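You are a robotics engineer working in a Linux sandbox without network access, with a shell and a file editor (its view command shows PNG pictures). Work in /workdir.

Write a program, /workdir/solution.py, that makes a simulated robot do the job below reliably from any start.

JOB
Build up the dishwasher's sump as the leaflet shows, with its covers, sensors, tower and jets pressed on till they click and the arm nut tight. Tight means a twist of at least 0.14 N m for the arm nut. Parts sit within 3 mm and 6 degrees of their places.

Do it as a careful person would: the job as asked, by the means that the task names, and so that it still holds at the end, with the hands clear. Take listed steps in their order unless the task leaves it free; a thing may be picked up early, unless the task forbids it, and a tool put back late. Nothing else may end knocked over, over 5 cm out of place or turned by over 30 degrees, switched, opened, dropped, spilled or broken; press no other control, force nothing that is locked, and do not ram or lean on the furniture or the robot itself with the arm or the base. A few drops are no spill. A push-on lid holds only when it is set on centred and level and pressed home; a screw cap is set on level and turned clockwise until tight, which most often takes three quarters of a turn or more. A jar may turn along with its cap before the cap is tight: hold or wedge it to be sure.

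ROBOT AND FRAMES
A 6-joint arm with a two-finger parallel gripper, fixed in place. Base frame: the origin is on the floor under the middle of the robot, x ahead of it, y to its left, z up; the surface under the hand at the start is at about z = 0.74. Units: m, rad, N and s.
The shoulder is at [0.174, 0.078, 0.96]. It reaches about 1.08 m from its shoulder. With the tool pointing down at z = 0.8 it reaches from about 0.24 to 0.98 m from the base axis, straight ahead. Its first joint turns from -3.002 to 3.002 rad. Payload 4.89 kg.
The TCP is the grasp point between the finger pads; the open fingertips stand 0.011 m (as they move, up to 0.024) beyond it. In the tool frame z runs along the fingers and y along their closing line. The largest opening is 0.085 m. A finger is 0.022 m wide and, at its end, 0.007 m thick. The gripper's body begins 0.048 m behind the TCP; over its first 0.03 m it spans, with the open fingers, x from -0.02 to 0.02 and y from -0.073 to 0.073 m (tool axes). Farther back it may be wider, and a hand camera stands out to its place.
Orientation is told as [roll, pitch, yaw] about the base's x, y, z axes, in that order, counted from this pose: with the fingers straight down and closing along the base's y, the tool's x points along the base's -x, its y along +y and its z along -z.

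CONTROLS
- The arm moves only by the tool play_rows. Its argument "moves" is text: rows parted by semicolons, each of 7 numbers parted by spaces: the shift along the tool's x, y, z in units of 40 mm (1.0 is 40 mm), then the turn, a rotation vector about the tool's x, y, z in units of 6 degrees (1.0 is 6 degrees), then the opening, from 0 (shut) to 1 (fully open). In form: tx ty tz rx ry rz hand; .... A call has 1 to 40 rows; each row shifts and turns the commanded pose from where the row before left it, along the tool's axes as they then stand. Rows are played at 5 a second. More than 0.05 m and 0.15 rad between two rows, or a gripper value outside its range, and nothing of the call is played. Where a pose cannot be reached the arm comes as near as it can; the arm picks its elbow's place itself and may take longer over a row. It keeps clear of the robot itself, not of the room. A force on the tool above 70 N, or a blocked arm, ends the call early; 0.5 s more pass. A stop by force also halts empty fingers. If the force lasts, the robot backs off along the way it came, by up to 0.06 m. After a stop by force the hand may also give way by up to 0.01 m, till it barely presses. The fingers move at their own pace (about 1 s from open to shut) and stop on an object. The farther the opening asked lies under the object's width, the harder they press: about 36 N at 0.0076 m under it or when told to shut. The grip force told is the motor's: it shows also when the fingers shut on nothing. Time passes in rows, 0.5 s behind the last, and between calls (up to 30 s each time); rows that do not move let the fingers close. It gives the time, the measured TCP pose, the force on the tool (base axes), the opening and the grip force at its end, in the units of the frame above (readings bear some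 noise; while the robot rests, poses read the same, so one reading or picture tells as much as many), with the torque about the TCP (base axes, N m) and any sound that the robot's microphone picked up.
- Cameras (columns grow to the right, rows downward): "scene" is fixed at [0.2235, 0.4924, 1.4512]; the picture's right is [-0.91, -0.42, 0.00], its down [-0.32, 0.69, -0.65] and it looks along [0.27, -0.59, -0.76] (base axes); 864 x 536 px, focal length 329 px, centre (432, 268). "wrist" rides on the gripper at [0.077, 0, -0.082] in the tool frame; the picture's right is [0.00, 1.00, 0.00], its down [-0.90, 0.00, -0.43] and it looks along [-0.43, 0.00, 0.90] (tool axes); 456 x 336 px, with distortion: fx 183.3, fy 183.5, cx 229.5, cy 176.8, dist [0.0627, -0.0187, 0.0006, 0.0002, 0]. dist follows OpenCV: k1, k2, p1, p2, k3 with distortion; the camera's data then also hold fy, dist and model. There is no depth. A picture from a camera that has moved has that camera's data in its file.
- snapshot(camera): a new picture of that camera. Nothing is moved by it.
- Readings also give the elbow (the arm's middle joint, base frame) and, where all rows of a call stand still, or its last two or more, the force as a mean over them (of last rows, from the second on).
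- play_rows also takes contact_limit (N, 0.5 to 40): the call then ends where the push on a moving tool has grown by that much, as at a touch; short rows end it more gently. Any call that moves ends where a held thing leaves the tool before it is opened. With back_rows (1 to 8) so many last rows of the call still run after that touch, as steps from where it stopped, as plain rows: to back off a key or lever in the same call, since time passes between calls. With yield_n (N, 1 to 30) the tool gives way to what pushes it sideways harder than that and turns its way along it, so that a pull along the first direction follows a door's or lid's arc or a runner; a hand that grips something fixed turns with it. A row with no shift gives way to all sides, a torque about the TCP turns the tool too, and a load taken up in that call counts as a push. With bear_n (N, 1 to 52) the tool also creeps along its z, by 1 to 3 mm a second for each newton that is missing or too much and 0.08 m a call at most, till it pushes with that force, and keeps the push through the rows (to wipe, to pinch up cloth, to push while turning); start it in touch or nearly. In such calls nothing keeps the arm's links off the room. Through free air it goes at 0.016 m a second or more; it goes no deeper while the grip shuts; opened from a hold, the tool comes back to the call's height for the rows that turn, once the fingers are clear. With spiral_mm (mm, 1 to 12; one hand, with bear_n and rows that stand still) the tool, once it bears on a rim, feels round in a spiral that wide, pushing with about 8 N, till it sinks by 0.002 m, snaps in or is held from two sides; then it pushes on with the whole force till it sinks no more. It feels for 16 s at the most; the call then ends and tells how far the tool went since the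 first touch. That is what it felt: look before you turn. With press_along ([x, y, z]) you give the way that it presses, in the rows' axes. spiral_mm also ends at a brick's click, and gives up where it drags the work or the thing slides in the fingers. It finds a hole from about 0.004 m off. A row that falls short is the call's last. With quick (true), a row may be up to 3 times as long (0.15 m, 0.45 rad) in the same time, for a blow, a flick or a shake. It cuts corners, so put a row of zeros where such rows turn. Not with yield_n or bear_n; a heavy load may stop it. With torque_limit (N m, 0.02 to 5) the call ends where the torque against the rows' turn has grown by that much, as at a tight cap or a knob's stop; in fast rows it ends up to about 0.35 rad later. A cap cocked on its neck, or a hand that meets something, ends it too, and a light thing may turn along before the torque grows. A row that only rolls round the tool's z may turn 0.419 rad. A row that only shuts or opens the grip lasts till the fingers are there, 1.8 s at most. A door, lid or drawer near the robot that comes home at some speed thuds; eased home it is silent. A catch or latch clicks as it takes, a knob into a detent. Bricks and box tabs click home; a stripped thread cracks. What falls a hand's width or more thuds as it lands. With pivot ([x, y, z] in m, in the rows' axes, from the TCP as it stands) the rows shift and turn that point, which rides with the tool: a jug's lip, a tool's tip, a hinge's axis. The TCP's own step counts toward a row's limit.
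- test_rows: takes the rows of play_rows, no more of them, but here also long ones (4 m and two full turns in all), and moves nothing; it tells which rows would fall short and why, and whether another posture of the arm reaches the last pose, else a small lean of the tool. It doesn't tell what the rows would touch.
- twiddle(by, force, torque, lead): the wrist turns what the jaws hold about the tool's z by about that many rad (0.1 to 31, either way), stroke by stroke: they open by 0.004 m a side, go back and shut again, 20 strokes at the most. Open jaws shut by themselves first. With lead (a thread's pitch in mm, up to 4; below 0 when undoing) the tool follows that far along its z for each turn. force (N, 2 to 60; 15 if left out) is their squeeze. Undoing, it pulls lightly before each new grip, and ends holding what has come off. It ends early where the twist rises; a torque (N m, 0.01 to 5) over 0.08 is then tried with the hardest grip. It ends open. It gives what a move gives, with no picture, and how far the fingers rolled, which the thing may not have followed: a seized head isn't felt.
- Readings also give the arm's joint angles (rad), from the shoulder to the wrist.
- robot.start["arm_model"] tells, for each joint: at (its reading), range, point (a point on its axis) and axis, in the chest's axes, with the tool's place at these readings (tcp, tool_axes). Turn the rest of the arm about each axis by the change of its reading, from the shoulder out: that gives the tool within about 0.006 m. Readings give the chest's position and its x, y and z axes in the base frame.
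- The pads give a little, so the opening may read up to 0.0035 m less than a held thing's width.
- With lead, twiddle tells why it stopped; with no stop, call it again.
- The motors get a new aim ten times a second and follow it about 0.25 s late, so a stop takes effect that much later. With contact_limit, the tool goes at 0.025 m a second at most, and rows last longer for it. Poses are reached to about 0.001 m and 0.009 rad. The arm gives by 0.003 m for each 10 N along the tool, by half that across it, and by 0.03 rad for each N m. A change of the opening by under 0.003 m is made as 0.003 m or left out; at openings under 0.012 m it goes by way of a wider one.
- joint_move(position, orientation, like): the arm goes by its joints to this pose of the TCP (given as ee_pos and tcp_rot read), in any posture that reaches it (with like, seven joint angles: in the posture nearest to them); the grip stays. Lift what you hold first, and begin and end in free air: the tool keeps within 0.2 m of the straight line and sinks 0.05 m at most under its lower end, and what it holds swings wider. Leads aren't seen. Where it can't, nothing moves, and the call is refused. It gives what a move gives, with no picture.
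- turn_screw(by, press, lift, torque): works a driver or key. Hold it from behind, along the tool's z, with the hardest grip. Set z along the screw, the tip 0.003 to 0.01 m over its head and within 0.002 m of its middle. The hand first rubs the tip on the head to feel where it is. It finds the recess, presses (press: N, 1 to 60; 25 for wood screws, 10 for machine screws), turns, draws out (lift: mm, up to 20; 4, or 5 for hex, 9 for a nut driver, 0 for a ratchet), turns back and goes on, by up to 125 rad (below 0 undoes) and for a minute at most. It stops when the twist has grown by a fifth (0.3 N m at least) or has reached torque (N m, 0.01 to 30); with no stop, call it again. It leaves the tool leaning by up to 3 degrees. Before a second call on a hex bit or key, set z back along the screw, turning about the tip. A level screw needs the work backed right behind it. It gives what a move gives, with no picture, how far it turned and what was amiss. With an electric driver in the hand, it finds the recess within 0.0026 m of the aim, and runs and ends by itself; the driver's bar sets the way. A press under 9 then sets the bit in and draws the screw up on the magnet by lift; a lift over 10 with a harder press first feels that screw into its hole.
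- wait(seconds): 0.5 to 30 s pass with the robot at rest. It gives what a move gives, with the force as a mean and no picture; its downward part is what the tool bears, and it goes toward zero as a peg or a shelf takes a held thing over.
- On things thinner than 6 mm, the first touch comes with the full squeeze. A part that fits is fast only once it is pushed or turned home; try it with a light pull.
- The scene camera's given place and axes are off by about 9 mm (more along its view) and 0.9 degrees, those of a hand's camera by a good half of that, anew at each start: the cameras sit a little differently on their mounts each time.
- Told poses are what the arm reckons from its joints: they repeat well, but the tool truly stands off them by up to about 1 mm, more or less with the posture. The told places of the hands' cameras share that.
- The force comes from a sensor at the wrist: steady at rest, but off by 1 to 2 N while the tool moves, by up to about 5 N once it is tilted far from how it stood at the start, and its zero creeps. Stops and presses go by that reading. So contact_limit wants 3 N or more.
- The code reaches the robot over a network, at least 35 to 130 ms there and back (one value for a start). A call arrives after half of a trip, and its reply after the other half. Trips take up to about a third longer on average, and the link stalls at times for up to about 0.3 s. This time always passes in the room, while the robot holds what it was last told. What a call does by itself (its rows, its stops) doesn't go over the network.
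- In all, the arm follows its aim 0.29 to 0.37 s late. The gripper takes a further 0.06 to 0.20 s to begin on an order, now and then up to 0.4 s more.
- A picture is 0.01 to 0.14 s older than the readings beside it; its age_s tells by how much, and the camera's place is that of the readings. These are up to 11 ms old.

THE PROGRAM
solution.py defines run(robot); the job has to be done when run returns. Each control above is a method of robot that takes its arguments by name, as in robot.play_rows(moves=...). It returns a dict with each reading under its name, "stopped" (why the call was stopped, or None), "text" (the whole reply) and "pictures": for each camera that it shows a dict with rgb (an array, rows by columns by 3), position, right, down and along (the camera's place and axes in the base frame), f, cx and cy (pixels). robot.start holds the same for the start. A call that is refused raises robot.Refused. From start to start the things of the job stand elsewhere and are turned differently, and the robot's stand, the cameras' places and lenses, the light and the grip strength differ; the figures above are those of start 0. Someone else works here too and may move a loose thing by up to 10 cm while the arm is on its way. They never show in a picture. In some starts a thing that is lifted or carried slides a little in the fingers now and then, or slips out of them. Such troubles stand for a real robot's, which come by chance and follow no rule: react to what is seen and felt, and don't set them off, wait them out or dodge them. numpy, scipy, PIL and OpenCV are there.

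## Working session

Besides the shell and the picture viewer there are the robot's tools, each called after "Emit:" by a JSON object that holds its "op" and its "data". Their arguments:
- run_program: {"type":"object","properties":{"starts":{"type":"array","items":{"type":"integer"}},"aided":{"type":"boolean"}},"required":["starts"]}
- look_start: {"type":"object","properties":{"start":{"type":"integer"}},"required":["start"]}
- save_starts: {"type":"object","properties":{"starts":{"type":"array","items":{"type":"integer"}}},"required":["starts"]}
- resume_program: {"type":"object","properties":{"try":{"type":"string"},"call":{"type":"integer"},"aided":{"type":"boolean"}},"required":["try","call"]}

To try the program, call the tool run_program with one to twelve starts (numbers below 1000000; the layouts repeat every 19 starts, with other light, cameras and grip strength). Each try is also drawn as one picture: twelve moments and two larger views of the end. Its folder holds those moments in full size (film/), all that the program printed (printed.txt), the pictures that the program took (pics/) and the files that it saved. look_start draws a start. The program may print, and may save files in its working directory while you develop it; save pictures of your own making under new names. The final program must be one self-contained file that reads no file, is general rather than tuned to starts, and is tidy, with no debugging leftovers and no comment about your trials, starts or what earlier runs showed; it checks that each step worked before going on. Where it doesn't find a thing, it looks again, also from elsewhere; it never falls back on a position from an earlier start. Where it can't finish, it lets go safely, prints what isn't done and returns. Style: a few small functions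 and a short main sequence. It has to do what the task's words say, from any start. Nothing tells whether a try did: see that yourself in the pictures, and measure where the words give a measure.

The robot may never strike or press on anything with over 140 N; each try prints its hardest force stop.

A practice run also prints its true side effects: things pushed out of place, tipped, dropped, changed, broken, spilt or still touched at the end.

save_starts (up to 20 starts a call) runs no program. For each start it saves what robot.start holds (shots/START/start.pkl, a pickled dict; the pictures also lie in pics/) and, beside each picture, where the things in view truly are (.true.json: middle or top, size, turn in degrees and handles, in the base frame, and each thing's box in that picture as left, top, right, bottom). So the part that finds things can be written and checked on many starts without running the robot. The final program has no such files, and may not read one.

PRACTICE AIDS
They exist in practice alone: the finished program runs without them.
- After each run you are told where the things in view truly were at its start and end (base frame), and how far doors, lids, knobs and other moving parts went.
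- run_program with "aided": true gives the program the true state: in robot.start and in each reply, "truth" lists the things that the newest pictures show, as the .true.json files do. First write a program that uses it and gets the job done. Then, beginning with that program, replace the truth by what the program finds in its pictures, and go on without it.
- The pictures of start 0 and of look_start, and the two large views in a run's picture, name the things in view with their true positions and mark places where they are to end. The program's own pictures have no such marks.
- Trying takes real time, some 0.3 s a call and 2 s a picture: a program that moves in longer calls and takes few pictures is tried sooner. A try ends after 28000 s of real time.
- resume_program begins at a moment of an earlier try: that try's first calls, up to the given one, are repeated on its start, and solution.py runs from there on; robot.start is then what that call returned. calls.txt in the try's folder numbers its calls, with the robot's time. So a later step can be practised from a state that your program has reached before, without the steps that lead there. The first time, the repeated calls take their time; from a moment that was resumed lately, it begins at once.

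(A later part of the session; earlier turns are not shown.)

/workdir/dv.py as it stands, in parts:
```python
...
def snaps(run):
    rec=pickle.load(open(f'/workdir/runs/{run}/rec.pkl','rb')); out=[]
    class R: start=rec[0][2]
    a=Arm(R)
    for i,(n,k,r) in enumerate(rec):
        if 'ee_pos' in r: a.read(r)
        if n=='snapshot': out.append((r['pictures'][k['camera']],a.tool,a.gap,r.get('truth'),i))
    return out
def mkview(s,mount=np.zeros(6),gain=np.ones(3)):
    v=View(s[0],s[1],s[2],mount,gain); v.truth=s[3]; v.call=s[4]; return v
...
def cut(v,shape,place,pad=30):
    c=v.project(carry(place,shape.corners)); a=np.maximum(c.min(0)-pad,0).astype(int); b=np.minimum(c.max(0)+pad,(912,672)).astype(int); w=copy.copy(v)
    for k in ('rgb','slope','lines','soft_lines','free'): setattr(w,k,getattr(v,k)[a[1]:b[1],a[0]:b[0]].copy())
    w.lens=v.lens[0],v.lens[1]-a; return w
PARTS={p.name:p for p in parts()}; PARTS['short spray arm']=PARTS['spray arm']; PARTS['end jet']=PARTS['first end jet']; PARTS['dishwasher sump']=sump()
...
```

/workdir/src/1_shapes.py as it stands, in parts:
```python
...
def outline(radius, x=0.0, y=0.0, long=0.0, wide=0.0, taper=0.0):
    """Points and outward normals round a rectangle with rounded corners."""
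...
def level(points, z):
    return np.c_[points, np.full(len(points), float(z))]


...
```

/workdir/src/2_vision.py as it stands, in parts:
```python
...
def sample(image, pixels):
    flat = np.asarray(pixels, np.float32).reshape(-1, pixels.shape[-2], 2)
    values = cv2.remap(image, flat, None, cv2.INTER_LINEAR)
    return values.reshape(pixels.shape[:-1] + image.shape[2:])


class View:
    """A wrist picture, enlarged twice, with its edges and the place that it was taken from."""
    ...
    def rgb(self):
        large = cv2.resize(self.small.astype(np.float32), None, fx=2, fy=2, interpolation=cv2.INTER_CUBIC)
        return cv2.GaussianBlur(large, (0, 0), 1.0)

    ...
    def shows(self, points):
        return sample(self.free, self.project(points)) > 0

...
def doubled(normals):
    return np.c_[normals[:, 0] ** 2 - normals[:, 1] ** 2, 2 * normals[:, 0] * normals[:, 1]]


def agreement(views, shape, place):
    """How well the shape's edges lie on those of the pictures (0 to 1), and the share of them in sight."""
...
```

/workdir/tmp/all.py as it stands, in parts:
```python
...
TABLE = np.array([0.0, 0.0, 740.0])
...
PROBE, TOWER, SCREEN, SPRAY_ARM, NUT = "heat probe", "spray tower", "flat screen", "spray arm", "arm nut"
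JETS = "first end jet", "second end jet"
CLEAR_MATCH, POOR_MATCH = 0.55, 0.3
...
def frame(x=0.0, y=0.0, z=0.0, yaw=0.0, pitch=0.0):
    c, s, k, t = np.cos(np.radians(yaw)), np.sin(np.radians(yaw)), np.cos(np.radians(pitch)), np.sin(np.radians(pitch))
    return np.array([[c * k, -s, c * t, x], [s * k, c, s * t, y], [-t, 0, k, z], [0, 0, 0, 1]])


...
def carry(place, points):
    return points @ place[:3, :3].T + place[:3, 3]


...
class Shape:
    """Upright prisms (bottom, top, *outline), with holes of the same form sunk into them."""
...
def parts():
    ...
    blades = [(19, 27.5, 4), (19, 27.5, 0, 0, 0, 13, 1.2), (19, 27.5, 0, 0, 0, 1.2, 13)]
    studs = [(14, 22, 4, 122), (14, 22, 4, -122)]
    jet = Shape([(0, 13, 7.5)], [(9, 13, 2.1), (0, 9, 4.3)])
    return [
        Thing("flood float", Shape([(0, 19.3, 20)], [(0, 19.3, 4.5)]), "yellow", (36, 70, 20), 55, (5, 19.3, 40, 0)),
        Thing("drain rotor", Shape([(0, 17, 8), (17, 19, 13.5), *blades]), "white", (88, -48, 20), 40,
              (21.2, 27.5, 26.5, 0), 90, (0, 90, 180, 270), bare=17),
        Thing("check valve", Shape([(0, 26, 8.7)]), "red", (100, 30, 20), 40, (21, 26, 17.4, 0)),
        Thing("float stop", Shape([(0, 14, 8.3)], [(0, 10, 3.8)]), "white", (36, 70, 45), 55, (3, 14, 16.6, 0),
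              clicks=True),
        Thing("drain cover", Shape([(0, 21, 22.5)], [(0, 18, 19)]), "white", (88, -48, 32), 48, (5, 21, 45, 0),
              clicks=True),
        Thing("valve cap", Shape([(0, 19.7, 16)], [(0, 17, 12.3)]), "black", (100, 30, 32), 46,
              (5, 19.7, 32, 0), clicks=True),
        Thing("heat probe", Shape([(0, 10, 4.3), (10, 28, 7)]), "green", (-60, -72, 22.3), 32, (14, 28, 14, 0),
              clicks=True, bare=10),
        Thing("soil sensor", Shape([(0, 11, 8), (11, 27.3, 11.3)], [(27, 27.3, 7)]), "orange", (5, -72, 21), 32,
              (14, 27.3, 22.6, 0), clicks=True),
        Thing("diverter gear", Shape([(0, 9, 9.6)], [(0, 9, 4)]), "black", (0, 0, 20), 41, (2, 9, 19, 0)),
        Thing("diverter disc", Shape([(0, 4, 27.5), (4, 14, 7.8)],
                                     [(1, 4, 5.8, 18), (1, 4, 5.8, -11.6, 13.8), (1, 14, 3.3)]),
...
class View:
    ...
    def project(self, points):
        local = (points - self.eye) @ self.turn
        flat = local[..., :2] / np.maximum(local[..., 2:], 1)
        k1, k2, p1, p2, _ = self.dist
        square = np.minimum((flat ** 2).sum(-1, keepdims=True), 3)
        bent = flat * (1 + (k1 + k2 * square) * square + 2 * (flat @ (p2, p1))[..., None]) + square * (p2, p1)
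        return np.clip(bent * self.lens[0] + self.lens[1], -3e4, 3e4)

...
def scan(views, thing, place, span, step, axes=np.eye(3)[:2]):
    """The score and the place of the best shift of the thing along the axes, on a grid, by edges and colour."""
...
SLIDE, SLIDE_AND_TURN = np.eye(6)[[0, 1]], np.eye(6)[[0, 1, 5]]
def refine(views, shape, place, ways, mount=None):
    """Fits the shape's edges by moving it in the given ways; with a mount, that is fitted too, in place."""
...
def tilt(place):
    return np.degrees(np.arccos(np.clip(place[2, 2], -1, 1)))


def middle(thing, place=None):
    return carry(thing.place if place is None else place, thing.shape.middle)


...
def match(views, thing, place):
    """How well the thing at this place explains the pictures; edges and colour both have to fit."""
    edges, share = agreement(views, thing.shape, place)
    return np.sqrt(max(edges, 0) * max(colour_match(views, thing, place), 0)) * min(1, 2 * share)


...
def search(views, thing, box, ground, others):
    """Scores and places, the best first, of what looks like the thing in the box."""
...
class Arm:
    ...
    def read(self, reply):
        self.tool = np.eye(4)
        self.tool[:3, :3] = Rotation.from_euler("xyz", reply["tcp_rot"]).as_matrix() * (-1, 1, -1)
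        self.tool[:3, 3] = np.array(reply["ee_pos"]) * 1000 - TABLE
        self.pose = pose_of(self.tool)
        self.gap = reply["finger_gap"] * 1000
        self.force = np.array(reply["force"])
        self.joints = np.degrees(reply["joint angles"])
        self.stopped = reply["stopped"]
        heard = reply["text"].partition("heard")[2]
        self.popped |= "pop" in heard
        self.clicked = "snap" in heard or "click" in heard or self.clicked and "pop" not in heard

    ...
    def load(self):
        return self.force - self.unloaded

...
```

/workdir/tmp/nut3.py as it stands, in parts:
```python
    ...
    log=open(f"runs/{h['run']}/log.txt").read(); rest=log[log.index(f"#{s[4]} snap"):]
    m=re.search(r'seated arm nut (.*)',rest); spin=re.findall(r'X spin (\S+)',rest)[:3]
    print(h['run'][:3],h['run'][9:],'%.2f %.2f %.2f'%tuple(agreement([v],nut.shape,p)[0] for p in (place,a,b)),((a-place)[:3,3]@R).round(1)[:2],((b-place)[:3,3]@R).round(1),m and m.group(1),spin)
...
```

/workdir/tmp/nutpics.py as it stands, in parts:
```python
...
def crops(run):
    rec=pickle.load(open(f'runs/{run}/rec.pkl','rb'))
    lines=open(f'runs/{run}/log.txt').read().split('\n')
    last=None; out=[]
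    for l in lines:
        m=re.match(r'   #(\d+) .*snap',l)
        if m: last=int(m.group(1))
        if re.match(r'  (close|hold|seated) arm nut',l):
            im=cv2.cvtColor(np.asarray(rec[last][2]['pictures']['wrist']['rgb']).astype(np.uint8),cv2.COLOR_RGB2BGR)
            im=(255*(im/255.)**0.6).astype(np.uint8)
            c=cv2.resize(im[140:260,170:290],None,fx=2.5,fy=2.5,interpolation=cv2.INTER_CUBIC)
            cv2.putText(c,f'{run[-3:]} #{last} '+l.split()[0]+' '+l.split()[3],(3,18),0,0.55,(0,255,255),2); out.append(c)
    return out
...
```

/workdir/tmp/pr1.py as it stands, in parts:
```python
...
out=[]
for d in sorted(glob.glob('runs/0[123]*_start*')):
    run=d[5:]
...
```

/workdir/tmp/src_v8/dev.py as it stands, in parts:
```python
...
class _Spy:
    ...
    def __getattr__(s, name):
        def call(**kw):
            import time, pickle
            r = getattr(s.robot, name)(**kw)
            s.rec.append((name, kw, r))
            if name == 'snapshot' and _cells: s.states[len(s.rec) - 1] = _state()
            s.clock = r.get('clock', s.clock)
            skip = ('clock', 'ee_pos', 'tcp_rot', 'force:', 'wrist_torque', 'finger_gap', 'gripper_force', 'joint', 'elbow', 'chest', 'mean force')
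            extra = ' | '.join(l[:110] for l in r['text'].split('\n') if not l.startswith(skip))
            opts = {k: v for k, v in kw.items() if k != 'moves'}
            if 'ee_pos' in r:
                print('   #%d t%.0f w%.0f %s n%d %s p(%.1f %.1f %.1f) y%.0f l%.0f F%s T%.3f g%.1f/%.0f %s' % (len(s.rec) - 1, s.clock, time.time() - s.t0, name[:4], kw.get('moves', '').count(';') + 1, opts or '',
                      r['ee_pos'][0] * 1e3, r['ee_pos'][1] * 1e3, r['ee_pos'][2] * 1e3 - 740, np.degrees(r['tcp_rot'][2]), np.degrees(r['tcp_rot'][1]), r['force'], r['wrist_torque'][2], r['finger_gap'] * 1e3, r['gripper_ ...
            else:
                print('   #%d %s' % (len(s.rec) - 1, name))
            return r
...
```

```bash
cd /workdir; cat > tmp/nutpop.py <<'E'
import glob,re
n=0
for f in sorted(glob.glob('runs/0*/log.txt')):
    t=open(f).read()
    for m in re.finditer(r'  hold arm nut.*?  seated arm nut[^\n]*\n',t,re.S):
        b=m.group(0)
        if 'heard' in b and len(b)<4000 and int(f[5:8])>=18:
            n+=1
            if n>4: print(f); continue
            print('==',f)
            for l in b.split('\n'):
                l=re.sub(r' t\d+ w\d+','',l); print(l[:150])
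E
python tmp/nutpop.py | head -90; ls runs | cut -c1-3 | uniq -c | tr '\n' ' '
```

```text
== runs/021_start52/log.txt
  hold arm nut 0.36 0.27 -1 0
  sump 0.47 [-0.5 -0.7] 0.28
   #248 play n2  p(638.5 229.0 152.1) y156 l-0 F[-0.1, -0.6, -0.2] T0.030 g29.6/46 
   #249 play n3 {'contact_limit': 5} p(639.2 229.1 146.6) y156 l-0 F[0.0, -0.3, 0.0] T0.050 g29.6/46 stopped in row 3: the force on the tool changed b
  lowered arm nut (0, 0) 5 -0.2
   #250 play n3  p(639.4 229.3 146.4) y126 l0 F[-0.3, 2.2, 10.4] T0.040 g29.6/46 
   #251 play n3  p(639.6 228.9 146.2) y96 l-0 F[2.4, 1.7, 10.0] T0.040 g29.6/46 heard: pop
   #252 play n3  p(639.7 228.6 146.0) y66 l0 F[1.4, -1.2, 10.2] T0.050 g29.6/46 
   #253 play n3  p(640.0 228.4 145.9) y35 l-0 F[1.5, -0.6, 11.6] T0.050 g29.6/46 
   #254 play n3  p(640.1 228.1 145.7) y6 l-0 F[0.2, -0.8, 12.0] T0.040 g29.6/45 
   #255 play n3  p(640.2 228.1 145.9) y-24 l-0 F[-1.3, -3.8, 12.6] T0.070 g29.6/46 
   #256 play n3  p(640.0 228.2 145.7) y-54 l-0 F[0.7, -0.8, 9.9] T0.030 g29.6/46 
   #257 play n3  p(639.8 228.4 145.8) y-54 l-0 F[0.1, -2.7, 3.9] T0.020 g29.6/46 
   #258 play n1  p(639.8 228.3 145.7) y-54 l-0 F[-0.1, -0.5, -0.5] T0.000 g37.1/0 heard: snap
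   #259 play n4  p(639.8 228.7 170.0) y-54 l-0 F[-0.5, 0.0, -0.8] T-0.010 g37.1/0 
   #260 snapshot
  seated arm nut 0.39 [ 0.1 -0.1  0. ] 0

== runs/021_start53/log.txt
  hold arm nut 0.33 0.33 0 0
  sump 0.43 [0.2 0.1] -0.04
   #268 play n2  p(670.4 289.0 153.0) y166 l0 F[0.0, -0.3, 0.5] T0.000 g29.9/55 
   #269 play n3 {'contact_limit': 5} p(669.7 289.2 148.4) y166 l0 F[0.4, -0.6, 1.3] T0.000 g29.9/56 heard: pop | stopped in row 3: the force on the to
  lowered arm nut (0, 0) 5 1.0
   #270 play n3  p(670.0 288.7 148.2) y136 l0 F[0.1, 0.5, 7.7] T0.010 g29.9/56 
   #271 play n3  p(670.1 288.4 147.8) y106 l0 F[-1.6, -0.4, 10.4] T0.030 g29.9/56 
   #272 play n3  p(669.9 288.5 147.7) y76 l0 F[-2.3, -0.5, 12.6] T0.020 g29.9/56 
   #273 play n3  p(669.4 288.2 147.7) y46 l0 F[-0.4, -0.2, 12.0] T0.020 g29.9/55 
   #274 play n3  p(669.6 288.6 147.6) y16 l0 F[-2.2, -0.9, 11.7] T0.040 g29.9/55 
   #275 play n3  p(669.2 288.6 147.4) y-14 l-0 F[-0.4, -0.2, 12.0] T0.020 g29.9/56 
   #276 play n3  p(669.3 288.7 147.3) y-44 l0 F[0.6, -0.1, 11.9] T0.040 g29.9/56 
   #277 play n3  p(669.6 289.1 147.5) y-44 l0 F[-0.1, -1.0, 6.2] T0.010 g29.9/56 
   #278 play n1  p(669.6 289.1 147.6) y-44 l0 F[0.3, -0.8, 0.2] T0.010 g36.7/0 
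   #279 play n4  p(669.4 289.0 171.1) y-44 l0 F[-0.3, -0.2, -0.4] T0.000 g36.7/0 
   #280 play n11  p(670.7 288.7 159.5) y-89 l0 F[-0.6, -0.2, 2.3] T0.000 g0.0/46 
   #281 play n6 {'contact_limit': 5.0} p(670.7 288.9 159.5) y-89 l0 F[-0.3, -0.8, 1.8] T0.000 g0.0/46 stopped in row 4: the force on the tool changed 
   #282 play n3  p(670.3 288.7 159.2) y-89 l0 F[0.2, 0.1, 10.9] T0.010 g0.0/46 
   #283 play n3  p(670.5 288.3 159.1) y-89 l0 F[-0.8, 0.1, 20.3] T0.010 g0.0/46 
   #284 play n3  p(671.2 288.8 158.5) y-89 l0 F[0.1, -0.6, 30.2] T0.000 g0.0/46 
   #285 play n3  p(670.6 288.5 157.7) y-89 l0 F[-3.3, 0.0, 38.8] T0.010 g0.0/45 
   #286 play n3  p(670.6 288.6 157.7) y-89 l0 F[-5.1, -2.7, 49.0] T0.010 g0.0/46 
   #287 play n3  p(670.4 288.6 157.6) y-89 l0 F[-4.3, -1.9, 56.8] T0.020 g0.0/46 
   #288 play n3  p(670.3 288.5 157.6) y-89 l0 F[-1.9, -0.5, 60.4] T0.020 g0.0/45 
   #289 play n3  p(670.6 288.6 158.0) y-89 l0 F[3.4, -0.7, 16.4] T0.030 g0.0/45 
  pushed spray tower 13.6 False
   #290 play n3  p(669.8 288.6 163.3) y-89 l0 F[0.1, -0.4, 0.2] T-0.010 g0.0/45 
   #291 snapshot
  seated arm nut 0.41 [ 0.3 -0.1  0. ] 0

== runs/021_start54/log.txt
  hold arm nut 0.3 0.38 2 0
  sump 0.49 [-0.1  0.8] -0.11
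   #269 play n2  p(717.3 335.1 152.4) y165 l-0 F[0.2, -0.1, 0.3] T0.010 g30.1/48 
   #270 play n3 {'contact_limit': 5} p(716.8 335.3 147.0) y165 l-0 F[0.3, -0.3, -1.6] T0.010 g30.1/48 heard: pop | stopped in row 3: the force on the 
  lowered arm nut (0, 0) 5 0.1
   #271 play n3  p(717.1 335.5 147.7) y135 l0 F[-0.9, -0.9, 7.4] T0.030 g30.1/48 
   #272 play n3  p(717.0 335.6 147.6) y105 l0 F[-0.4, -0.9, 11.4] T0.030 g30.1/48 
   #273 play n3  p(717.1 335.7 147.4) y75 l-0 F[-1.5, -0.3, 11.8] T0.040 g30.1/48 
   #274 play n3  p(717.0 335.6 147.2) y45 l-0 F[-0.8, -0.7, 12.7] T0.050 g30.1/47 
   #275 play n3  p(716.9 335.4 147.1) y15 l-0 F[-0.1, -0.5, 11.3] T0.030 g30.1/47 
   #276 play n3  p(716.8 335.5 147.0) y-15 l-0 F[0.4, -0.2, 11.5] T0.030 g30.1/48 
   #277 play n3  p(716.8 335.4 146.8) y-45 l-0 F[0.2, -0.6, 11.4] T0.030 g30.1/48 
   #278 play n3  p(717.0 335.4 146.9) y-45 l-0 F[-0.6, -0.4, 6.0] T0.000 g30.1/48 
   #279 play n1  p(717.1 335.4 146.9) y-45 l-0 F[0.1, -0.4, 0.0] T0.000 g36.7/0 
   #280 play n4  p(717.2 335.8 172.7) y-45 l-0 F[0.3, -0.2, -0.4] T-0.010 g36.7/0 
   #281 play n3  p(717.5 335.8 159.7) y-45 l-0 F[0.0, -0.1, 0.3] T0.010 g0.0/39 
   #282 play n6 {'contact_limit': 5.0} p(717.4 335.7 158.4) y-45 l0 F[0.5, -0.2, 0.7] T-0.010 g0.0/38 stopped in row 4: the force on the tool changed 
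   #283 play n3  p(717.6 335.8 158.1) y-45 l0 F[-0.8, -0.5, 9.7] T0.000 g0.0/38 
   #284 play n3  p(717.1 335.5 157.8) y-45 l-0 F[-0.4, 0.6, 19.3] T0.010 g0.0/38 
   #285 play n3  p(718.3 335.7 157.7) y-45 l-0 F[-0.8, 0.4, 28.2] T0.010 g0.0/38 
   #286 play n3  p(717.1 335.5 156.5) y-45 l-0 F[-2.8, -1.1, 35.3] T0.000 g0.0/38 
   #287 play n3  p(717.0 335.5 156.4) y-45 l-0 F[-4.3, -2.6, 46.0] T0.000 g0.0/38 
   #288 play n3  p(716.9 335.4 156.4) y-45 l-0 F[-3.2, 0.0, 53.2] T0.000 g0.0/38 
   #289 play n3  p(716.9 335.4 156.4) y-45 l-0 F[-4.1, -2.6, 57.1] T0.000 g0.0/38 
   #290 play n3  p(717.1 335.5 156.7) y-45 l-0 F[2.4, 0.2, 17.4] T0.010 g0.0/38 
  pushed spray tower 12.3 False
   #291 play n3  p(717.5 335.6 163.3) y-45 l0 F[-0.3, -0.2, -0.1] T-0.010 g0.0/38 
   #292 snapshot
  seated arm nut 0.42 [-0.2  0.1  0. ] 0

== runs/025_start59/log.txt
  hold arm nut 0.14 0.27 -1 0
  sump 0.51 [ 0.2 -0.2] -0.08
   #250 play n2  p(655.3 188.3 159.4) y159 l0 F[0.3, 0.4, -0.8] T0.000 g30.0/40 
   #251 play n7  p(655.3 188.7 149.3) y159 l0 F[0.3, 0.2, -0.4] T0.020 g30.0/39 
   #252 play n3  p(655.5 188.3 148.2) y159 l0 F[0.5, 0.1, -0.5] T0.020 g30.0/40 
   #253 play n3  p(655.8 188.1 147.1) y159 l0 F[1.1, 0.3, 1.9] T0.010 g30.0/40 heard: pop
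   #254 play n1  p(655.7 188.1 146.7) y159 l-0 F[0.2, 0.2, -0.5] T0.000 g36.7/0 heard: snap
   #255 play n4  p(655.8 188.2 171.6) y159 l-0 F[0.4, 0.5, -1.3] T-0.020 g36.7/0 
      1 002       1 003       1 004       1 005       1 006       1 007       4 008       1 009       1 010      12 011       1 012       3 013      12 014       9 015       6 016       3 017      10 018       8 019      12 020      12 021       1 022       1 023       1 024      12 025      12 026      12 027      12 028      10 029      12 030       1 031      12 032       1 033       1 034       1 035       1 036      12 037 
```

```bash
cd /workdir; cat dv.py | head -50; cat tmp/nut1.py
```

```text
import pickle,glob,time,sys
for f in ('0_head','1_shapes','1b_parts','2_vision','2b_search','3_arm','4_plan','5_cell','6_steps'): exec(open(f'/workdir/src/{f}.py').read())
np.set_printoptions(suppress=True,precision=2,linewidth=170)
def grid(ims,n):
    ims=list(ims)
    while len(ims)%n: ims.append(np.zeros_like(ims[0]))
    return np.vstack([np.hstack(ims[i:i+n]) for i in range(0,len(ims),n)])
def snaps(run):
    rec=pickle.load(open(f'/workdir/runs/{run}/rec.pkl','rb')); out=[]
    class R: start=rec[0][2]
    a=Arm(R)
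    for i,(n,k,r) in enumerate(rec):
        if 'ee_pos' in r: a.read(r)
        if n=='snapshot': out.append((r['pictures'][k['camera']],a.tool,a.gap,r.get('truth'),i))
    return out
def mkview(s,mount=np.zeros(6),gain=np.ones(3)):
    v=View(s[0],s[1],s[2],mount,gain); v.truth=s[3]; v.call=s[4]; return v
def tplace(t):
    c=np.array(t['centre'])*1000-TABLE
    return frame(c[0],c[1],t['foot_top_z'][0]*1000-740,t['yaw'])
def crop(v,shape,place,size=400,label='',dots=True,pad=1.25,gain=1.15):
    c=v.project(carry(place,shape.corners)); m=(c.max(0)+c.min(0))/2; h=(c.max(0)-c.min(0)).max()/2*pad+6; k=size/2/h
    A=np.array([[k,0,size/2-k*m[0]],[0,k,size/2-k*m[1]]])
    im=cv2.warpAffine(v.rgb[:,:,::-1].copy(),A,(size,size),flags=cv2.INTER_CUBIC); im=(np.clip(im/255*gain,0,1)**0.75*255).astype(np.uint8)
    if dots:
        for p in v.edges(shape,place)[1]: cv2.circle(im,tuple(np.round(A@[*p,1]).astype(int)),1,(0,255,0) ,-1)
    cv2.putText(im,label,(3,14),0,0.5,(0,255,255)); return im
CAL=pickle.load(open('/workdir/tmp/cal.pkl','rb'))
def old_views(run,names=None):
    c=np.load('/workdir/tmp/c0.npy'); m=np.r_[c[:3]*1000+(0,0,0.2),np.degrees(c[3:6])]; out=[]
    for i,p in enumerate(pickle.load(open(f'/workdir/runs/{run}/shots.pkl','rb'))):
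        if p['cam']!='wrist' or (names and not names(i,p['name'])): continue
        T=np.eye(4); T[:3,:3]=p['R']; T[:3,3]=p['p']*1000-TABLE
        v=View(p,T,85,m,np.ones(3)); v.truth=p['truth']; v.name=p['name']; out.append(v)
    return out
def tr(v,n): return [t for t in v.truth if t['name']==n]
import copy
def cut(v,shape,place,pad=30):
    c=v.project(carry(place,shape.corners)); a=np.maximum(c.min(0)-pad,0).astype(int); b=np.minimum(c.max(0)+pad,(912,672)).astype(int); w=copy.copy(v)
    for k in ('rgb','slope','lines','soft_lines','free'): setattr(w,k,getattr(v,k)[a[1]:b[1],a[0]:b[0]].copy())
    w.lens=v.lens[0],v.lens[1]-a; return w
PARTS={p.name:p for p in parts()}; PARTS['short spray arm']=PARTS['spray arm']; PARTS['end jet']=PARTS['first end jet']; PARTS['dishwasher sump']=sump()
STARTS=(2,3,4,5,8,10,11,12,13,14,16,18)
def plate_gain(w,sp):
    pts=carry(sp,np.array([(x,y,20.) for x in range(-90,70,8) for y in (-48,48,-55,55,80)]))
    c=np.median(sample(w.rgb,w.project(pts))[w.shows(pts)],0); return c.mean()/c
import io,contextlib
def offline(s,ident=True):
    S=snaps(f'011_start{s}'); sp,m=CAL[s]; gain=plate_gain(mkview(S[4],m),sp)
    rec=pickle.load(open(f'/workdir/runs/011_start{s}/rec.pkl','rb'))
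from dv import *
import os,re,gc
out=[]
for d in sorted(glob.glob('runs/0[12]*_start*')):
    run=d[5:]
    if int(run[:3])<17 or not os.path.exists(d+'/states.pkl') or not os.path.exists(d+'/rec.pkl'): continue
    log=open(d+'/log.txt').read()
    if 'hold arm nut' not in log: continue
    try: S=snaps(run); st=pickle.load(open(d+'/states.pkl','rb'))
    except Exception as e: print(run,e); continue
    for j,s in enumerate(S):
        h=st.get(s[4],{}).get('held')
        if h and h[0]=='arm nut' and j+1<len(S):
            n=S[j+1]
            out.append(dict(run=run,s=s,st=st[s[4]],nxt=(n[1],n[3],n[4]),st2=st.get(n[4]),prev=S[j-1],stp=st.get(S[j-1][4])))
    del S; gc.collect()
pickle.dump(out,open('tmp/nutholds.pkl','wb')); print(len(out))
```

```bash
cd /workdir; cat > tmp/nut4.py <<'E'
from dv import *
import os,re,gc
out=[]
for d in sorted(glob.glob('runs/0[23]*_start*')):
    run=d[5:]
    if int(run[:3])<26 or not os.path.exists(d+'/states.pkl') or not os.path.exists(d+'/rec.pkl'): continue
    log=open(d+'/log.txt').read()
    if 'hold arm nut' not in log: continue
    try: S=snaps(run); st=pickle.load(open(d+'/states.pkl','rb')); rec=pickle.load(open(d+'/rec.pkl','rb'))
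    except Exception as e: print(run,e); continue
    for j,s in enumerate(S):
        h=st.get(s[4],{}).get('held')
        if h and h[0]=='arm nut' and j+1<len(S):
            n=S[j+1]
            if st[n[4]]['held']: continue
            m=re.search(r'seated arm nut (.*)',log[log.index(f"#{n[4]} snap"):][:200])
            if not m: continue
            poses=[(np.array(r['ee_pos'])*1000-TABLE,r['finger_gap']*1000,r['gripper_force'],r['tcp_rot']) for _,_,r in rec[S[j-1][4]+1:n[4]] if 'ee_pos' in r]
            out.append(dict(run=run,s=s,st=st[s[4]],n=n,st2=st[n[4]],prev=S[j-1],stp=st[S[j-1][4]],seated=m.group(1),poses=poses))
    del S,rec; gc.collect()
pickle.dump(out,open('tmp/nutholds.pkl','wb')); print(len(out))
E
python tmp/nut4.py
cat > tmp/nut5.py <<'E'
from dv import *
H=pickle.load(open('tmp/nutholds.pkl','rb'))
nut=PARTS['arm nut']; stud=Shape([(110.3,120.4,5.75),(94,110.3,21.7)]); rows=[]
for h in H:
    s=h['s']; st=h['st']; v=mkview(s,st['mount'],st['gain']); hold=st['held'][1]; place=s[1]@hold
    a=refine([v],nut.shape,scan([v],nut,place,3,0.5)[1],SLIDE)
    R=s[1][:3,:3]; inhand=((a-place)[:3,3]@R)[:2]
    n=h['n']; w=mkview(n,st['mount'],st['gain']); seat=h['st2']['sump']
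    tipped=float(h['seated'].split()[0])<0.27
    if tipped: b=refine([w],stud,seat,SLIDE)
    else: b=refine([w],nut.shape,seat@frame(0,0,120.5),SLIDE)
    so=((b-seat)[:3,3]*(1,1,0)@R)[:2]
    P=h['poses']; before,after=P[-3][0],P[-2][0]
    rel=[((p+R@hold[:3,3]-seat[:3,3])*(1,1,0)@R)[:2] for p in (before,after)]
    tot=inhand+rel[0]-so
    rows.append((tipped,*inhand,*so,*rel[0],*tot))
    if tipped or np.hypot(*tot)>1.25:
        print(h['run'],'TIP' if tipped else '   ','inhand',inhand.round(1),'stud',so.round(1),'hand',rel[0].round(1),rel[1].round(1),'tot',tot.round(1),round(np.hypot(*tot),1),'z %.1f'%(before[2]-hold[2,3]-120.5),'gap %.1f f%.0f'%P[-3][1:3], np.degrees(P[-3][3][:2]).round(1))
rows=np.array(rows); ok=rows[rows[:,0]==0]
print(len(ok),'mean',ok.mean(0)[1:].round(2),'sd',ok.std(0)[1:].round(2))
E
python tmp/nut5.py
```

```text
75
026_start76     inhand [-1.4  0.5] stud [-0.8 -0.3] hand [-0.2  0.2] [-0.3  0.3] tot [-0.8  1. ] 1.3 z 1.5 gap 30.0 f45 [-0.3 -0.2]
026_start77     inhand [0.6 0.5] stud [-0.8 -0.3] hand [0.2 0.7] [0.3 0.7] tot [1.6 1.5] 2.1 z 3.1 gap 29.5 f43 [0.1 0.2]
027_start82     inhand [-1.4 -0.5] stud [-0.4  0. ] hand [-0.8 -0. ] [-0.7 -0.1] tot [-1.9 -0.5] 1.9 z 1.4 gap 29.6 f39 [0. 0.]
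027_start86 TIP inhand [0.7 0.6] stud [-0.1 -0. ] hand [ 0.1 -0. ] [ 0.1 -0. ] tot [0.9 0.6] 1.1 z 2.1 gap 29.5 f46 [-0.2  0.3]
027_start86     inhand [0.8 0.1] stud [-0.9 -0.1] hand [-0.2 -0.2] [-0.2 -0.1] tot [ 1.4 -0. ] 1.4 z 3.7 gap 29.5 f46 [ 0.2 -0.1]
027_start87     inhand [0.8 0. ] stud [-0.2  0.1] hand [ 0.8 -0.1] [ 0.6 -0.2] tot [ 1.8 -0.3] 1.9 z 2.2 gap 29.5 f39 [-0.3  0. ]
027_start91     inhand [0.8 0.5] stud [-0.9  0.2] hand [ 0.8 -0.5] [ 0.6 -0.4] tot [ 2.6 -0.2] 2.6 z 2.4 gap 30.0 f42 [-0.1  0.1]
028_start39     inhand [0.6 0.4] stud [-1.2  0.6] hand [-0.2 -0.2] [-0.1 -0.5] tot [ 1.5 -0.4] 1.6 z 1.3 gap 29.6 f36 [ 0.1 -0.1]
028_start54     inhand [0.8 0. ] stud [-0.6 -0.3] hand [ 0.2 -0.4] [ 0.2 -0.4] tot [ 1.6 -0.1] 1.6 z 2.7 gap 30.1 f48 [-0.1  0. ]
028_start87     inhand [ 1. -0.] stud [-0.1 -0.1] hand [0.5 0.1] [0.5 0.1] tot [1.5 0.1] 1.5 z 2.6 gap 29.5 f40 [0.3 0.1]
028_start91     inhand [0.5 0.6] stud [-0.1 -0.3] hand [ 0.6 -0. ] [ 0.6 -0. ] tot [1.2 0.8] 1.4 z 2.1 gap 30.0 f42 [ 0.1 -0.2]
029_start56     inhand [-0.3  0.3] stud [ 0.4 -0.9] hand [-0.2 -0.1] [-0.2 -0.2] tot [-0.9  1.1] 1.4 z 2.0 gap 29.6 f36 [0.1 0.1]
029_start60     inhand [ 0.9 -0.4] stud [-0.7  0.4] hand [-0.3 -0. ] [-0.3 -0. ] tot [ 1.3 -0.8] 1.6 z 1.3 gap 29.6 f52 [-0.1  0. ]
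029_start82 TIP inhand [ 0.2 -0.3] stud [ 0.  -0.1] hand [-0.2  0.1] [-0.2  0.1] tot [ 0.  -0.1] 0.1 z 3.2 gap 29.9 f39 [0.  0.3]
029_start82     inhand [-1.8 -0.1] stud [1.2 1. ] hand [ 0.5 -0.3] [-0.5  0.1] tot [-2.5 -1.4] 2.8 z 2.1 gap 29.2 f39 [-0.2 -0.1]
029_start82 TIP inhand [ 0.7 -0.3] stud [-2.2  1.2] hand [ 0.1 -1. ] [ 0.  -0.9] tot [ 2.9 -2.4] 3.8 z 2.6 gap 29.6 f38 [0. 0.]
029_start86     inhand [-3.2  0.3] stud [ 0.2 -0.5] hand [ 0.1 -0.2] [ 0.1 -0.2] tot [-3.2  0.6] 3.3 z 11.4 gap 29.5 f45 [-0.1  0. ]
029_start91     inhand [0.5 0.5] stud [-1.4  0.3] hand [-0.3 -0.2] [-0.3 -0.2] tot [1.6 0. ] 1.6 z 2.2 gap 30.0 f41 [-0.1  0.1]
030_start102     inhand [-1.8  0.2] stud [-0.4 -0.2] hand [ 0.2 -0.1] [ 0.2 -0.1] tot [-1.2  0.3] 1.3 z 1.7 gap 29.6 f40 [-0.3  0.1]
030_start104     inhand [0.9 0.2] stud [-0.6 -0.1] hand [ 0.3 -0.2] [ 0.2 -0.3] tot [1.8 0.2] 1.8 z 2.2 gap 29.7 f40 [-0.2  0. ]
030_start106     inhand [0.7 0.2] stud [-0.6 -0.8] hand [0.2 0.2] [0.1 0.1] tot [1.5 1.1] 1.9 z 3.4 gap 29.6 f42 [-0.3  0.1]
037_start130 TIP inhand [0.8 0.1] stud [0.3 0.7] hand [-0.   0.4] [-0.1  0.3] tot [ 0.4 -0.2] 0.5 z 2.7 gap 30.1 f35 [ 0.  -0.2]
037_start132 TIP inhand [0.8 0.4] stud [-1.4 -0.1] hand [-0.3  0.4] [ 0.3 -0.5] tot [2.  0.9] 2.1 z 2.5 gap 29.6 f32 [-0.1 -0.2]
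037_start132     inhand [1.6 0.1] stud [-0.1 -1. ] hand [-0.3  0. ] [-0.3  0.1] tot [1.5 1.1] 1.8 z 3.7 gap 30.0 f33 [ 0.  -0.1]
037_start133     inhand [ 0.9 -0.2] stud [-0.5 -0.9] hand [0.1 0.4] [0.2 0.4] tot [1.6 1.1] 1.9 z 3.1 gap 30.0 f35 [-0.2 -0.1]
037_start134 TIP inhand [1.3 0.2] stud [0.4 0.3] hand [0.4 0.4] [-0.7  0.2] tot [1.3 0.3] 1.3 z 2.7 gap 30.0 f60 [-0.2  0.1]
037_start135     inhand [0.3 0.5] stud [ 0.3 -0.6] hand [-0.   0.2] [-0.   0.1] tot [-0.   1.4] 1.4 z 1.8 gap 29.7 f47 [0.1 0.1]
69 mean [ 0.04  0.15 -0.25 -0.11  0.01 -0.08  0.3   0.18] sd [0.84 0.3  0.44 0.46 0.33 0.25 1.02 0.6 ]
```

```bash
cd /workdir; sed -n '90,135p' src/2_vision.py; sed -n '/^class Shape/,$p' src/1_shapes.py | sed -n '1,100p'
```

```text
    def shows(self, points):
        return sample(self.free, self.project(points)) > 0

    def edges(self, shape, place):
        """The shape's edge points in this picture, their pixels and the edges' normals there."""
        points, tangents = shape.edges(carry(np.linalg.inv(place), self.eye))
        points = carry(place, points)
        pixels = self.project(points)
        along = self.project(points + 0.5 * tangents @ place[:3, :3].T) - pixels
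        normals = along[:, ::-1] * (-1, 1) / (np.hypot(*along.T)[:, None] + 1e-9)
        seen = sample(self.free, pixels) > 0
        return points[seen], pixels[seen], normals[seen], len(seen)


def doubled(normals):
    return np.c_[normals[:, 0] ** 2 - normals[:, 1] ** 2, 2 * normals[:, 0] * normals[:, 1]]


def agreement(views, shape, place):
    """How well the shape's edges lie on those of the pictures (0 to 1), and the share of them in sight."""
    total, count, share = 0.0, 0, 0.0
    for view in views:
        points, pixels, normals, of = view.edges(shape, place)
        if len(points):
            total += (sample(view.lines, pixels) * doubled(normals)).sum()
            count, share = count + len(points), max(share, len(points) / of)
    return total / (count + 8), share


def scan(views, thing, place, span, step, axes=np.eye(3)[:2]):
    """The score and the place of the best shift of the thing along the axes, on a grid, by edges and colour."""
    ticks = np.arange(-(span // step), span // step + 1) * step
    shifts = np.stack(np.meshgrid(*[ticks] * len(axes)), -1).reshape(-1, len(axes))
    total, count, inner = np.zeros(len(shifts)), 0, carry(place, thing.inner)

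    def moved(points):
        pixels = view.project(points)
        return pixels + np.tensordot(shifts, np.array([view.project(points + axis) - pixels for axis in axes]), 1)

    for view in views:
        points, _, normals, _ = view.edges(thing.shape, place)
        if len(points):
            few = slice(None, None, 1 + len(points) // 200)
            lines = sample(view.soft_lines, moved(points[few]))
            total += lines.reshape(len(shifts), -1) @ doubled(normals[few]).ravel()
            count += len(points[few])
class Shape:
    """Upright prisms (bottom, top, *outline), with holes of the same form sunk into them."""

    def __init__(self, prisms, holes=()):
        self.prisms, self.holes = (np.array([(*row, 0, 0, 0, 0, 0)[:8] for row in rows], float).reshape(-1, 8)
                                   for rows in (prisms, holes))
        self.height = self.prisms[:, 1].max()
        self.walls = [(outline(*prism[2:])[0], *prism[:2]) for prism in self.prisms]
        self.corners = np.vstack([level(points, z) for points, *ends in self.walls for z in ends])
        self.radius = np.hypot(*self.corners[:, :2].T).max()
        volumes = [(top - bottom) * cv2.contourArea(cv2.convexHull(np.float32(rim))) for rim, bottom, top in self.walls]
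        self.middle = np.array([0, 0, np.average(self.prisms[:, :2].mean(1), weights=volumes)])
        points, tangents, probes = [], [], []
        loops = [(prism[i], prism[2:], 0.4, 0.3 - 0.6 * i) for prism in self.prisms for i in (0, 1)]
        loops += [(z, hole[2:], 0, 0.3 if z else -0.3) for hole in self.holes for z in hole[:2] if z in (0, hole[1])]
        for z, size, out, up in loops:
            rim, normals = outline(*size)
            free = prism_distance(self.prisms, level(rim + out * normals, z + up)).min(-1) > 0
            points.append(level(rim, z)[free])
            tangents.append(level(normals[:, ::-1] * (-1, 1), 0)[free])
            probes.append(level(rim + out * normals, z - up if out and z in (0, self.height) else z + up)[free])
        self.points, self.tangents, self.probes = np.vstack(points), np.vstack(tangents), np.vstack(probes)

    def distance(self, points):
        distance = prism_distance(self.prisms, points).min(-1)
        for hole in self.holes:
            distance = np.maximum(distance, -prism_distance((hole + (0, 9, 0, 0, 0, 0, 0, 0))[None], points)[..., 0])
        return distance

    def rests(self):
        """The ways that it can rest other than upright, as (pitch, height of its origin)."""
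        if self.radius > 60:
            return [(180, self.height)]
        profile = [(sign * (radius + max(long, wide)), z) for *ends, radius, _, _, long, wide, _ in self.prisms
                   for z in ends for sign in (-1, 1)]
        hull, found = cv2.convexHull(np.float32(profile))[:, 0], []
        for a, b in zip(hull, np.roll(hull, -1, 0)):
            pitch = np.degrees(np.arctan2(b[1] - a[1], b[0] - a[0])) if a[1] != b[1] else 180 * (a[1] > 0)
            weight = (self.middle[1:] - a) @ (b - a) / ((b - a) @ (b - a))
            if pitch > 0 and 0 < weight < 1 and np.hypot(*(b - a)) > 0.3 * max(self.height, self.radius):
                found.append((pitch, a @ (np.sin(np.radians(pitch)), -np.cos(np.radians(pitch)))))
        return found

    def hides(self, points, eye):
        """Whether the shape stands between each point and the eye."""
        rays = (eye - points)[:, None]
        ends = (self.prisms[:, :2].T[:, None] - points[:, 2:]) / (rays[..., 2] + 1e-9)
        near, far = np.maximum(ends.min(0), 0), np.minimum(ends.max(0), 1)
        closest = ((self.prisms[:, 3:5] - points[:, None, :2]) * rays[..., :2]).sum(-1) / (rays[..., :2] ** 2).sum(-1)
        along = np.stack([near, far, np.clip(closest, near, far)])[..., None]
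        crossed = plan_distance(self.prisms, points[:, None, :2] + along * rays[..., :2]).min(0) < 0
        return (crossed & (near < far)).any(1)

    def edges(self, eye):
        """Points and directions of the edges that the eye sees."""
        points, tangents, probes = [self.points], [self.tangents], [self.probes]
        for rim, bottom, top in self.walls:
            heights = np.linspace(bottom, top, int(min((top - bottom) / 3, 8)) + 2)[1:-1]
            middle, ahead = rim.mean(0), rim.mean(0) - eye[:2]
            if len(heights) and np.hypot(*ahead) > 1.3 * np.hypot(*(rim - middle).T).max():
                bearing = (rim - eye[:2]) @ (-ahead[1], ahead[0]) / ((rim - eye[:2]) @ ahead)
                for side in rim[[bearing.argmin(), bearing.argmax()]]:
                    out = (side - middle) * 0.5 / np.hypot(*(side - middle))
                    points.append(np.c_[np.tile(side, (len(heights), 1)), heights])
                    tangents.append(np.tile((0, 0, 1), (len(heights), 1)))
                    probes.append(points[-1] + (*out, 0))
        seen = ~self.hides(np.vstack(probes), eye)
        return np.vstack(points)[seen], np.vstack(tangents)[seen]


def finger_reach(gap):
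    """How far the fingertips stand beyond the TCP."""
    return np.interp(gap, (0, 20, 40, 60, 85), (24, 24.1, 22.4, 18.7, 11))


def finger_blocks(gap):
    """Convex pieces of both fingers in the tool frame, each as two rectangles (x, inner y, outer y, z)."""
    half, tip = gap / 2, finger_reach(gap)
    pad, base = (11, half, half + 7, tip), (11, half, half + 14, tip - 37)
    joint, palm = (19, half + 6, half + 27, tip - 50), (20, 10, 48 + 0.3 * gap, -58)
    return [np.array([(x * sign, y * side, z) for x, *span, z in piece for sign in (-1, 1) for y in span])
            for side in (-1, 1) for piece in ((pad, base), (base, joint), (joint, palm))]
```

```bash
cd /workdir; cat > tmp/cups1.py <<'E'
from dv import *
import os,re,gc
CUPS=('arm nut','float stop','drain cover','valve cap','first end jet','second end jet')
out=[]
for d in sorted(glob.glob('runs/0[123]*_start*')):
    run=d[5:]
    if int(run[:3])<17 or not os.path.exists(d+'/states.pkl') or not os.path.exists(d+'/rec.pkl'): continue
    log=open(d+'/log.txt').read()
    try: S=snaps(run); st=pickle.load(open(d+'/states.pkl','rb'))
    except Exception as e: print(run,e); continue
    idx={s[4]:j for j,s in enumerate(S)}; last=[]
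    for l in log.split('\n'):
        m=re.match(r'   #(\d+) .*snap',l)
        if m and int(m.group(1)) in idx: last.append(int(m.group(1)))
        m=re.match(r'  close (.*?) (-?[\d.]+) \[(.*?)\] (\S+) (\d+) shift',l)
        if m: 
            name,score,pos,hd,tl=m.groups(); mine,last=last,[]
            if name not in CUPS or float(score)<0.35 or not mine: continue
            j=idx[mine[-1]]
            if j+1>=len(S) or S[j+1][4] not in st: continue
            place=st[S[j+1][4]]['parts'][name][0]
            if place is None or np.abs(place[:3,3]-np.array(pos.split(),float)).max()>0.3: continue
            state=st[mine[-1]]; vs=[]
            for k in mine[-2:]:
                s=S[idx[k]]
                if np.hypot(*(s[1][:2,3]-place[:2,3]))<75 and (k==mine[-1] or mine[-1]-k<4) and not st[k]['held']:
                    v=cut(mkview(s,state['mount'],state['gain']),PARTS[name].shape,place); v.small=np.median(v.small); v.last_tint=(None,None); v.truth=None; vs.append(v)
            T=[t for t in (S[j][3] or []) if t['name']==('end jet' if 'jet' in name else name) and np.hypot(*(np.array(t['centre'][:2])*1000-middle(PARTS[name],place)[:2]))<10]
            if vs: out.append(dict(run=run,call=mine[-1],name=name,place=place,views=vs,score=float(score),tt=T[0]['tilt'] if T else None))
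    del S; gc.collect()
pickle.dump(out,open('tmp/cups.pkl','wb')); print(len(out))
for o in out:
    if tilt(o['place'])>20 or (o['tt'] or 0)>20: print(o['run'],o['call'],o['name'],round(tilt(o['place'])),o['tt'],o['score'],len(o['views']))
E
time python tmp/cups1.py; ls -la tmp/cups.pkl; sed -n '28,58p' src/2_vision.py
```

```text
    """A wrist picture, enlarged twice, with its edges and the place that it was taken from."""

    def __init__(self, picture, tool, gap, mount, gain):
        self.lens = np.array([picture["f"], picture["fy"]]) * 2, np.array([picture["cx"], picture["cy"]]) * 2 + 0.5
        self.dist, self.tool = picture["dist"], tool
        self.axes = np.array([picture["right"], picture["down"], picture["along"]]).T
        self.mount(mount)
        self.small = picture["rgb"]
        mixed = cv2.transform(self.rgb, np.array([[0.4, 0.4, 0.3], [0.8, -0.8, 0], [0.5, 0.5, -1.0]], np.float32))
        gx, gy = cv2.Sobel(mixed, -1, 1, 0, scale=0.25), cv2.Sobel(mixed, -1, 0, 1, scale=0.25)
        total = np.ones((1, 3), np.float32)
        xx, xy, yy = (cv2.transform(product, total) for product in (gx * gx, gx * gy, gy * gy))
        self.slope = cv2.merge([xx, xy, yy])
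        power = cv2.magnitude(xx - yy, 2 * xy) + 1e-3
        faint = (1.2 + 0.02 * cv2.blur(np.ascontiguousarray(mixed[..., 0]), (9, 9))) ** 2
        weight = power / ((power + faint) * cv2.dilate(power, np.ones((5, 5))))
        self.lines = cv2.merge([(xx - yy) * weight, 2 * xy * weight])
        self.soft_lines = cv2.GaussianBlur(self.lines, (0, 0), 1.5)
        self.free = np.zeros(mixed.shape[:2], np.uint8)
        self.free[5:-30, 5:-5] = 1
        for block in finger_blocks(gap):
            self.cover(carry(tool, block))
        self.balance(gain)

    @property
    def rgb(self):
        large = cv2.resize(self.small.astype(np.float32), None, fx=2, fy=2, interpolation=cv2.INTER_CUBIC)
        return cv2.GaussianBlur(large, (0, 0), 1.0)

    def balance(self, gain):
        self.gain, self.last_tint = gain.astype(np.float32), (None, None)Traceback (most recent call last):
  File "/workdir/tmp/cups1.py", line 27, in <module>
    v=cut(mkview(s,state['mount'],state['gain']),PARTS[name].shape,place); v.small=np.median(v.small); v.last_tint=(None,None); v.truth=None; vs.append(v)
  File "/workdir/dv.py", line 40, in cut
    for k in ('rgb','slope','lines','soft_lines','free'): setattr(w,k,getattr(v,k)[a[1]:b[1],a[0]:b[0]].copy())
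                                                          ~~~~~~~^^^^^^^^^^^^^^^^^^^^^^^^^^^^^^^^^^^^^^^^^^^^^^
AttributeError: property 'rgb' of 'View' object has no setter

real	0m1.174s
user	0m1.077s
sys	0m0.195s
ls: cannot access 'tmp/cups.pkl': No such file or directory
```

```bash
cd /workdir; python - <<'E'
t=open('tmp/cups1.py').read()
t=t.replace("v=cut(mkview(s,state['mount'],state['gain']),PARTS[name].shape,place); v.small=np.median(v.small); v.last_tint=(None,None); v.truth=None; vs.append(v)",
"""p={k:v for k,v in s[0].items()}; c=mkview(s,state['mount'],state['gain']).project(middle(PARTS[name],place))/2
                    a=np.maximum(c-45,0).astype(int); p['rgb']=(a,p['rgb'][a[1]:a[1]+90,a[0]:a[0]+90].copy()); vs.append((p,s[1],s[2],state['mount'],state['gain']))""")
open('tmp/cups1.py','w').write(t)
E
time python tmp/cups1.py; ls -la tmp/cups.pkl
```

```text
444
025_start60 236 valve cap 29 None 0.39 2
025_start60 291 valve cap 69 None 0.46 2
025_start60 321 valve cap 31 None 0.49 2
029_start82 112 arm nut 32 28 0.66 2
029_start82 150 arm nut 32 32 0.5 2
037_start132 281 arm nut 33 None 0.61 2
-rw-r--r-- 1 agent agent 11592694 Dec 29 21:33 tmp/cups.pkl
real	0m36.790s
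user	0m25.598s
sys	0m10.794s
```

```bash
cd /workdir; cat > tmp/cups2.py <<'E'
from dv import *
import collections
D=pickle.load(open('tmp/cups.pkl','rb'))
def views(o):
    out=[]
    for p,tool,gap,mount,gain in o['views']:
        p=dict(p); a,c=p['rgb']; im=np.full((336,456,3),np.median(c),c.dtype); im[a[1]:a[1]+c.shape[0],a[0]:a[0]+c.shape[1]]=c; p['rgb']=im
        out.append(View(p,tool,gap,mount,gain))
    return out
def feats(vs,part,place):
    r=part.shape.holes[-1,2]; rim,normals=outline(r,0,0,0,0,0); R=part.shape.prisms[0,2]; out=[]
    for v in vs:
        ray=v.eye-place[:3,3]; facing=-place[:3,2]@ray/np.linalg.norm(ray)
        if facing<0.2: continue
        pts=carry(place,level(rim,0)); px=v.project(pts); along=v.project(carry(place,level(rim+0.5*normals[:,::-1]*(-1,1),0)))-px
        n=along[:,::-1]*(-1,1)/np.hypot(*along.T)[:,None]; ok=v.shows(pts)
        e=(sample(v.lines,px)*doubled(n)).sum(1)[ok].mean()
        g=v.rgb.mean(-1); inner=sample(g,v.project(carry(place,level(0.6*rim,0))))[ok]; outer=sample(g,v.project(carry(place,level(rim*(0.5+0.5*R/r),0))))[ok]
        out.append((facing,e,1-np.median(inner)/np.median(outer)))
    return out
def rev(vs,part,place): return refine(vs,part.shape,place@frame(z=part.shape.height,pitch=180),SLIDE)
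if __name__=='__main__':
    F=collections.defaultdict(list)
    for o in D:
        part=PARTS[o['name']]; vs=views(o)
        if tilt(o['place'])>20: continue
        r=rev(vs,part,o['place']); f=feats(vs,part,r)
        if f: F[o['name'][-3:]].append((*np.mean(f,0),agreement(vs,part.shape,r)[0]-agreement(vs,part.shape,o['place'])[0],o['run'],o['call']))
    for k,f in F.items():
        a=np.array([x[:4] for x in f]); print(k,len(a),'edge',np.percentile(a[:,1],(0,50,95,100)).round(2),'dark',np.percentile(a[:,2],(0,50,95,100)).round(2),'dagree',np.percentile(a[:,3],(0,50,95,100)).round(2))
        for x in sorted(f,key=lambda x:-x[1])[:3]: print('    ',np.round(x[:4],2),x[4:])
E
time python tmp/cups2.py; grep -n "^def outline" -A12 src/1_shapes.py; grep -n "^def sample" -A8 src/2_vision.py
```

```text
nut 131 edge [-0.15 -0.    0.09  0.57] dark [-0.18 -0.03  0.35  0.9 ] dagree [-0.13 -0.09 -0.06  0.01]
     [0.85 0.57 0.82 0.01] ('037_start130', 320)
     [ 0.82  0.32  0.9  -0.04] ('037_start134', 382)
     [ 0.92  0.19  0.43 -0.03] ('019_start5', 101)
jet 119 edge [-0.15  0.01  0.04  0.11] dark [-0.1   0.05  0.13  0.25] dagree [-0.16 -0.13 -0.1  -0.08]
     [ 0.8   0.11  0.19 -0.1 ] ('027_start89', 344)
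     [ 0.82  0.08  0.11 -0.08] ('021_start49', 371)
     [ 0.86  0.05  0.06 -0.1 ] ('027_start82', 362)
ver 67 edge [-0.06  0.01  0.05  0.1 ] dark [-0.04 -0.01  0.1   0.14] dagree [-0.22 -0.19 -0.16 -0.15]
     [ 0.83  0.1  -0.03 -0.17] ('037_start128', 73)
     [ 0.8   0.05 -0.01 -0.16] ('030_start101', 75)
     [ 0.85  0.05 -0.02 -0.18] ('030_start106', 78)
top 61 edge [-0.08  0.    0.05  0.08] dark [-0.11  0.01  0.03  0.04] dagree [-0.12 -0.09 -0.06 -0.04]
     [ 0.83  0.08  0.04 -0.04] ('021_start45', 60)
     [ 0.83  0.07  0.01 -0.08] ('030_start111', 61)
     [ 0.83  0.06 -0.   -0.07] ('037_start127', 69)
cap 60 edge [-0.1  -0.02  0.06  0.25] dark [-0.33 -0.11  0.18  0.63] dagree [-0.19 -0.15 -0.12 -0.03]
     [ 0.85  0.25  0.32 -0.03] ('025_start60', 187)
     [ 0.84  0.11  0.63 -0.06] ('025_start60', 90)
     [ 0.85  0.07 -0.11 -0.14] ('027_start82', 98)
4:def outline(radius, x=0.0, y=0.0, long=0.0, wide=0.0, taper=0.0):
5-    """Points and outward normals round a rectangle with rounded corners."""
6-    count = 4 * int(1.85 * np.sqrt(radius))
7-    turn = (np.arange(count) + 0.5) * 2 * np.pi / max(count, 1)
8-    normals = [np.c_[np.cos(turn), np.sin(turn)]]
9-    points = [np.sign(normals[0]) * (long, wide) + radius * normals[0]]
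10-    for axis, (half, other) in enumerate(((long, wide), (wide, long))):
11-        count = int(min(half / 1.5, 8 + half / 10))
12-        for sign in (-1, 1):
13-            run = ((np.arange(count) + 0.5) / max(count, 1) * 2 - 1) * half
14-            points.append(np.roll(np.c_[run, np.full(count, sign * (other + radius))], axis, 1))
15-            normals.append(np.roll(np.tile((0, sign), (count, 1)), axis, 1))
16-    points = np.vstack(points)
21:def sample(image, pixels):
22-    flat = np.asarray(pixels, np.float32).reshape(-1, pixels.shape[-2], 2)
23-    values = cv2.remap(image, flat, None, cv2.INTER_LINEAR)
24-    return values.reshape(pixels.shape[:-1] + image.shape[2:])
25-
26-
27-class View:
28-    """A wrist picture, enlarged twice, with its edges and the place that it was taken from."""
29-
real	0m28.731s
user	0m28.784s
sys	0m1.141s
```

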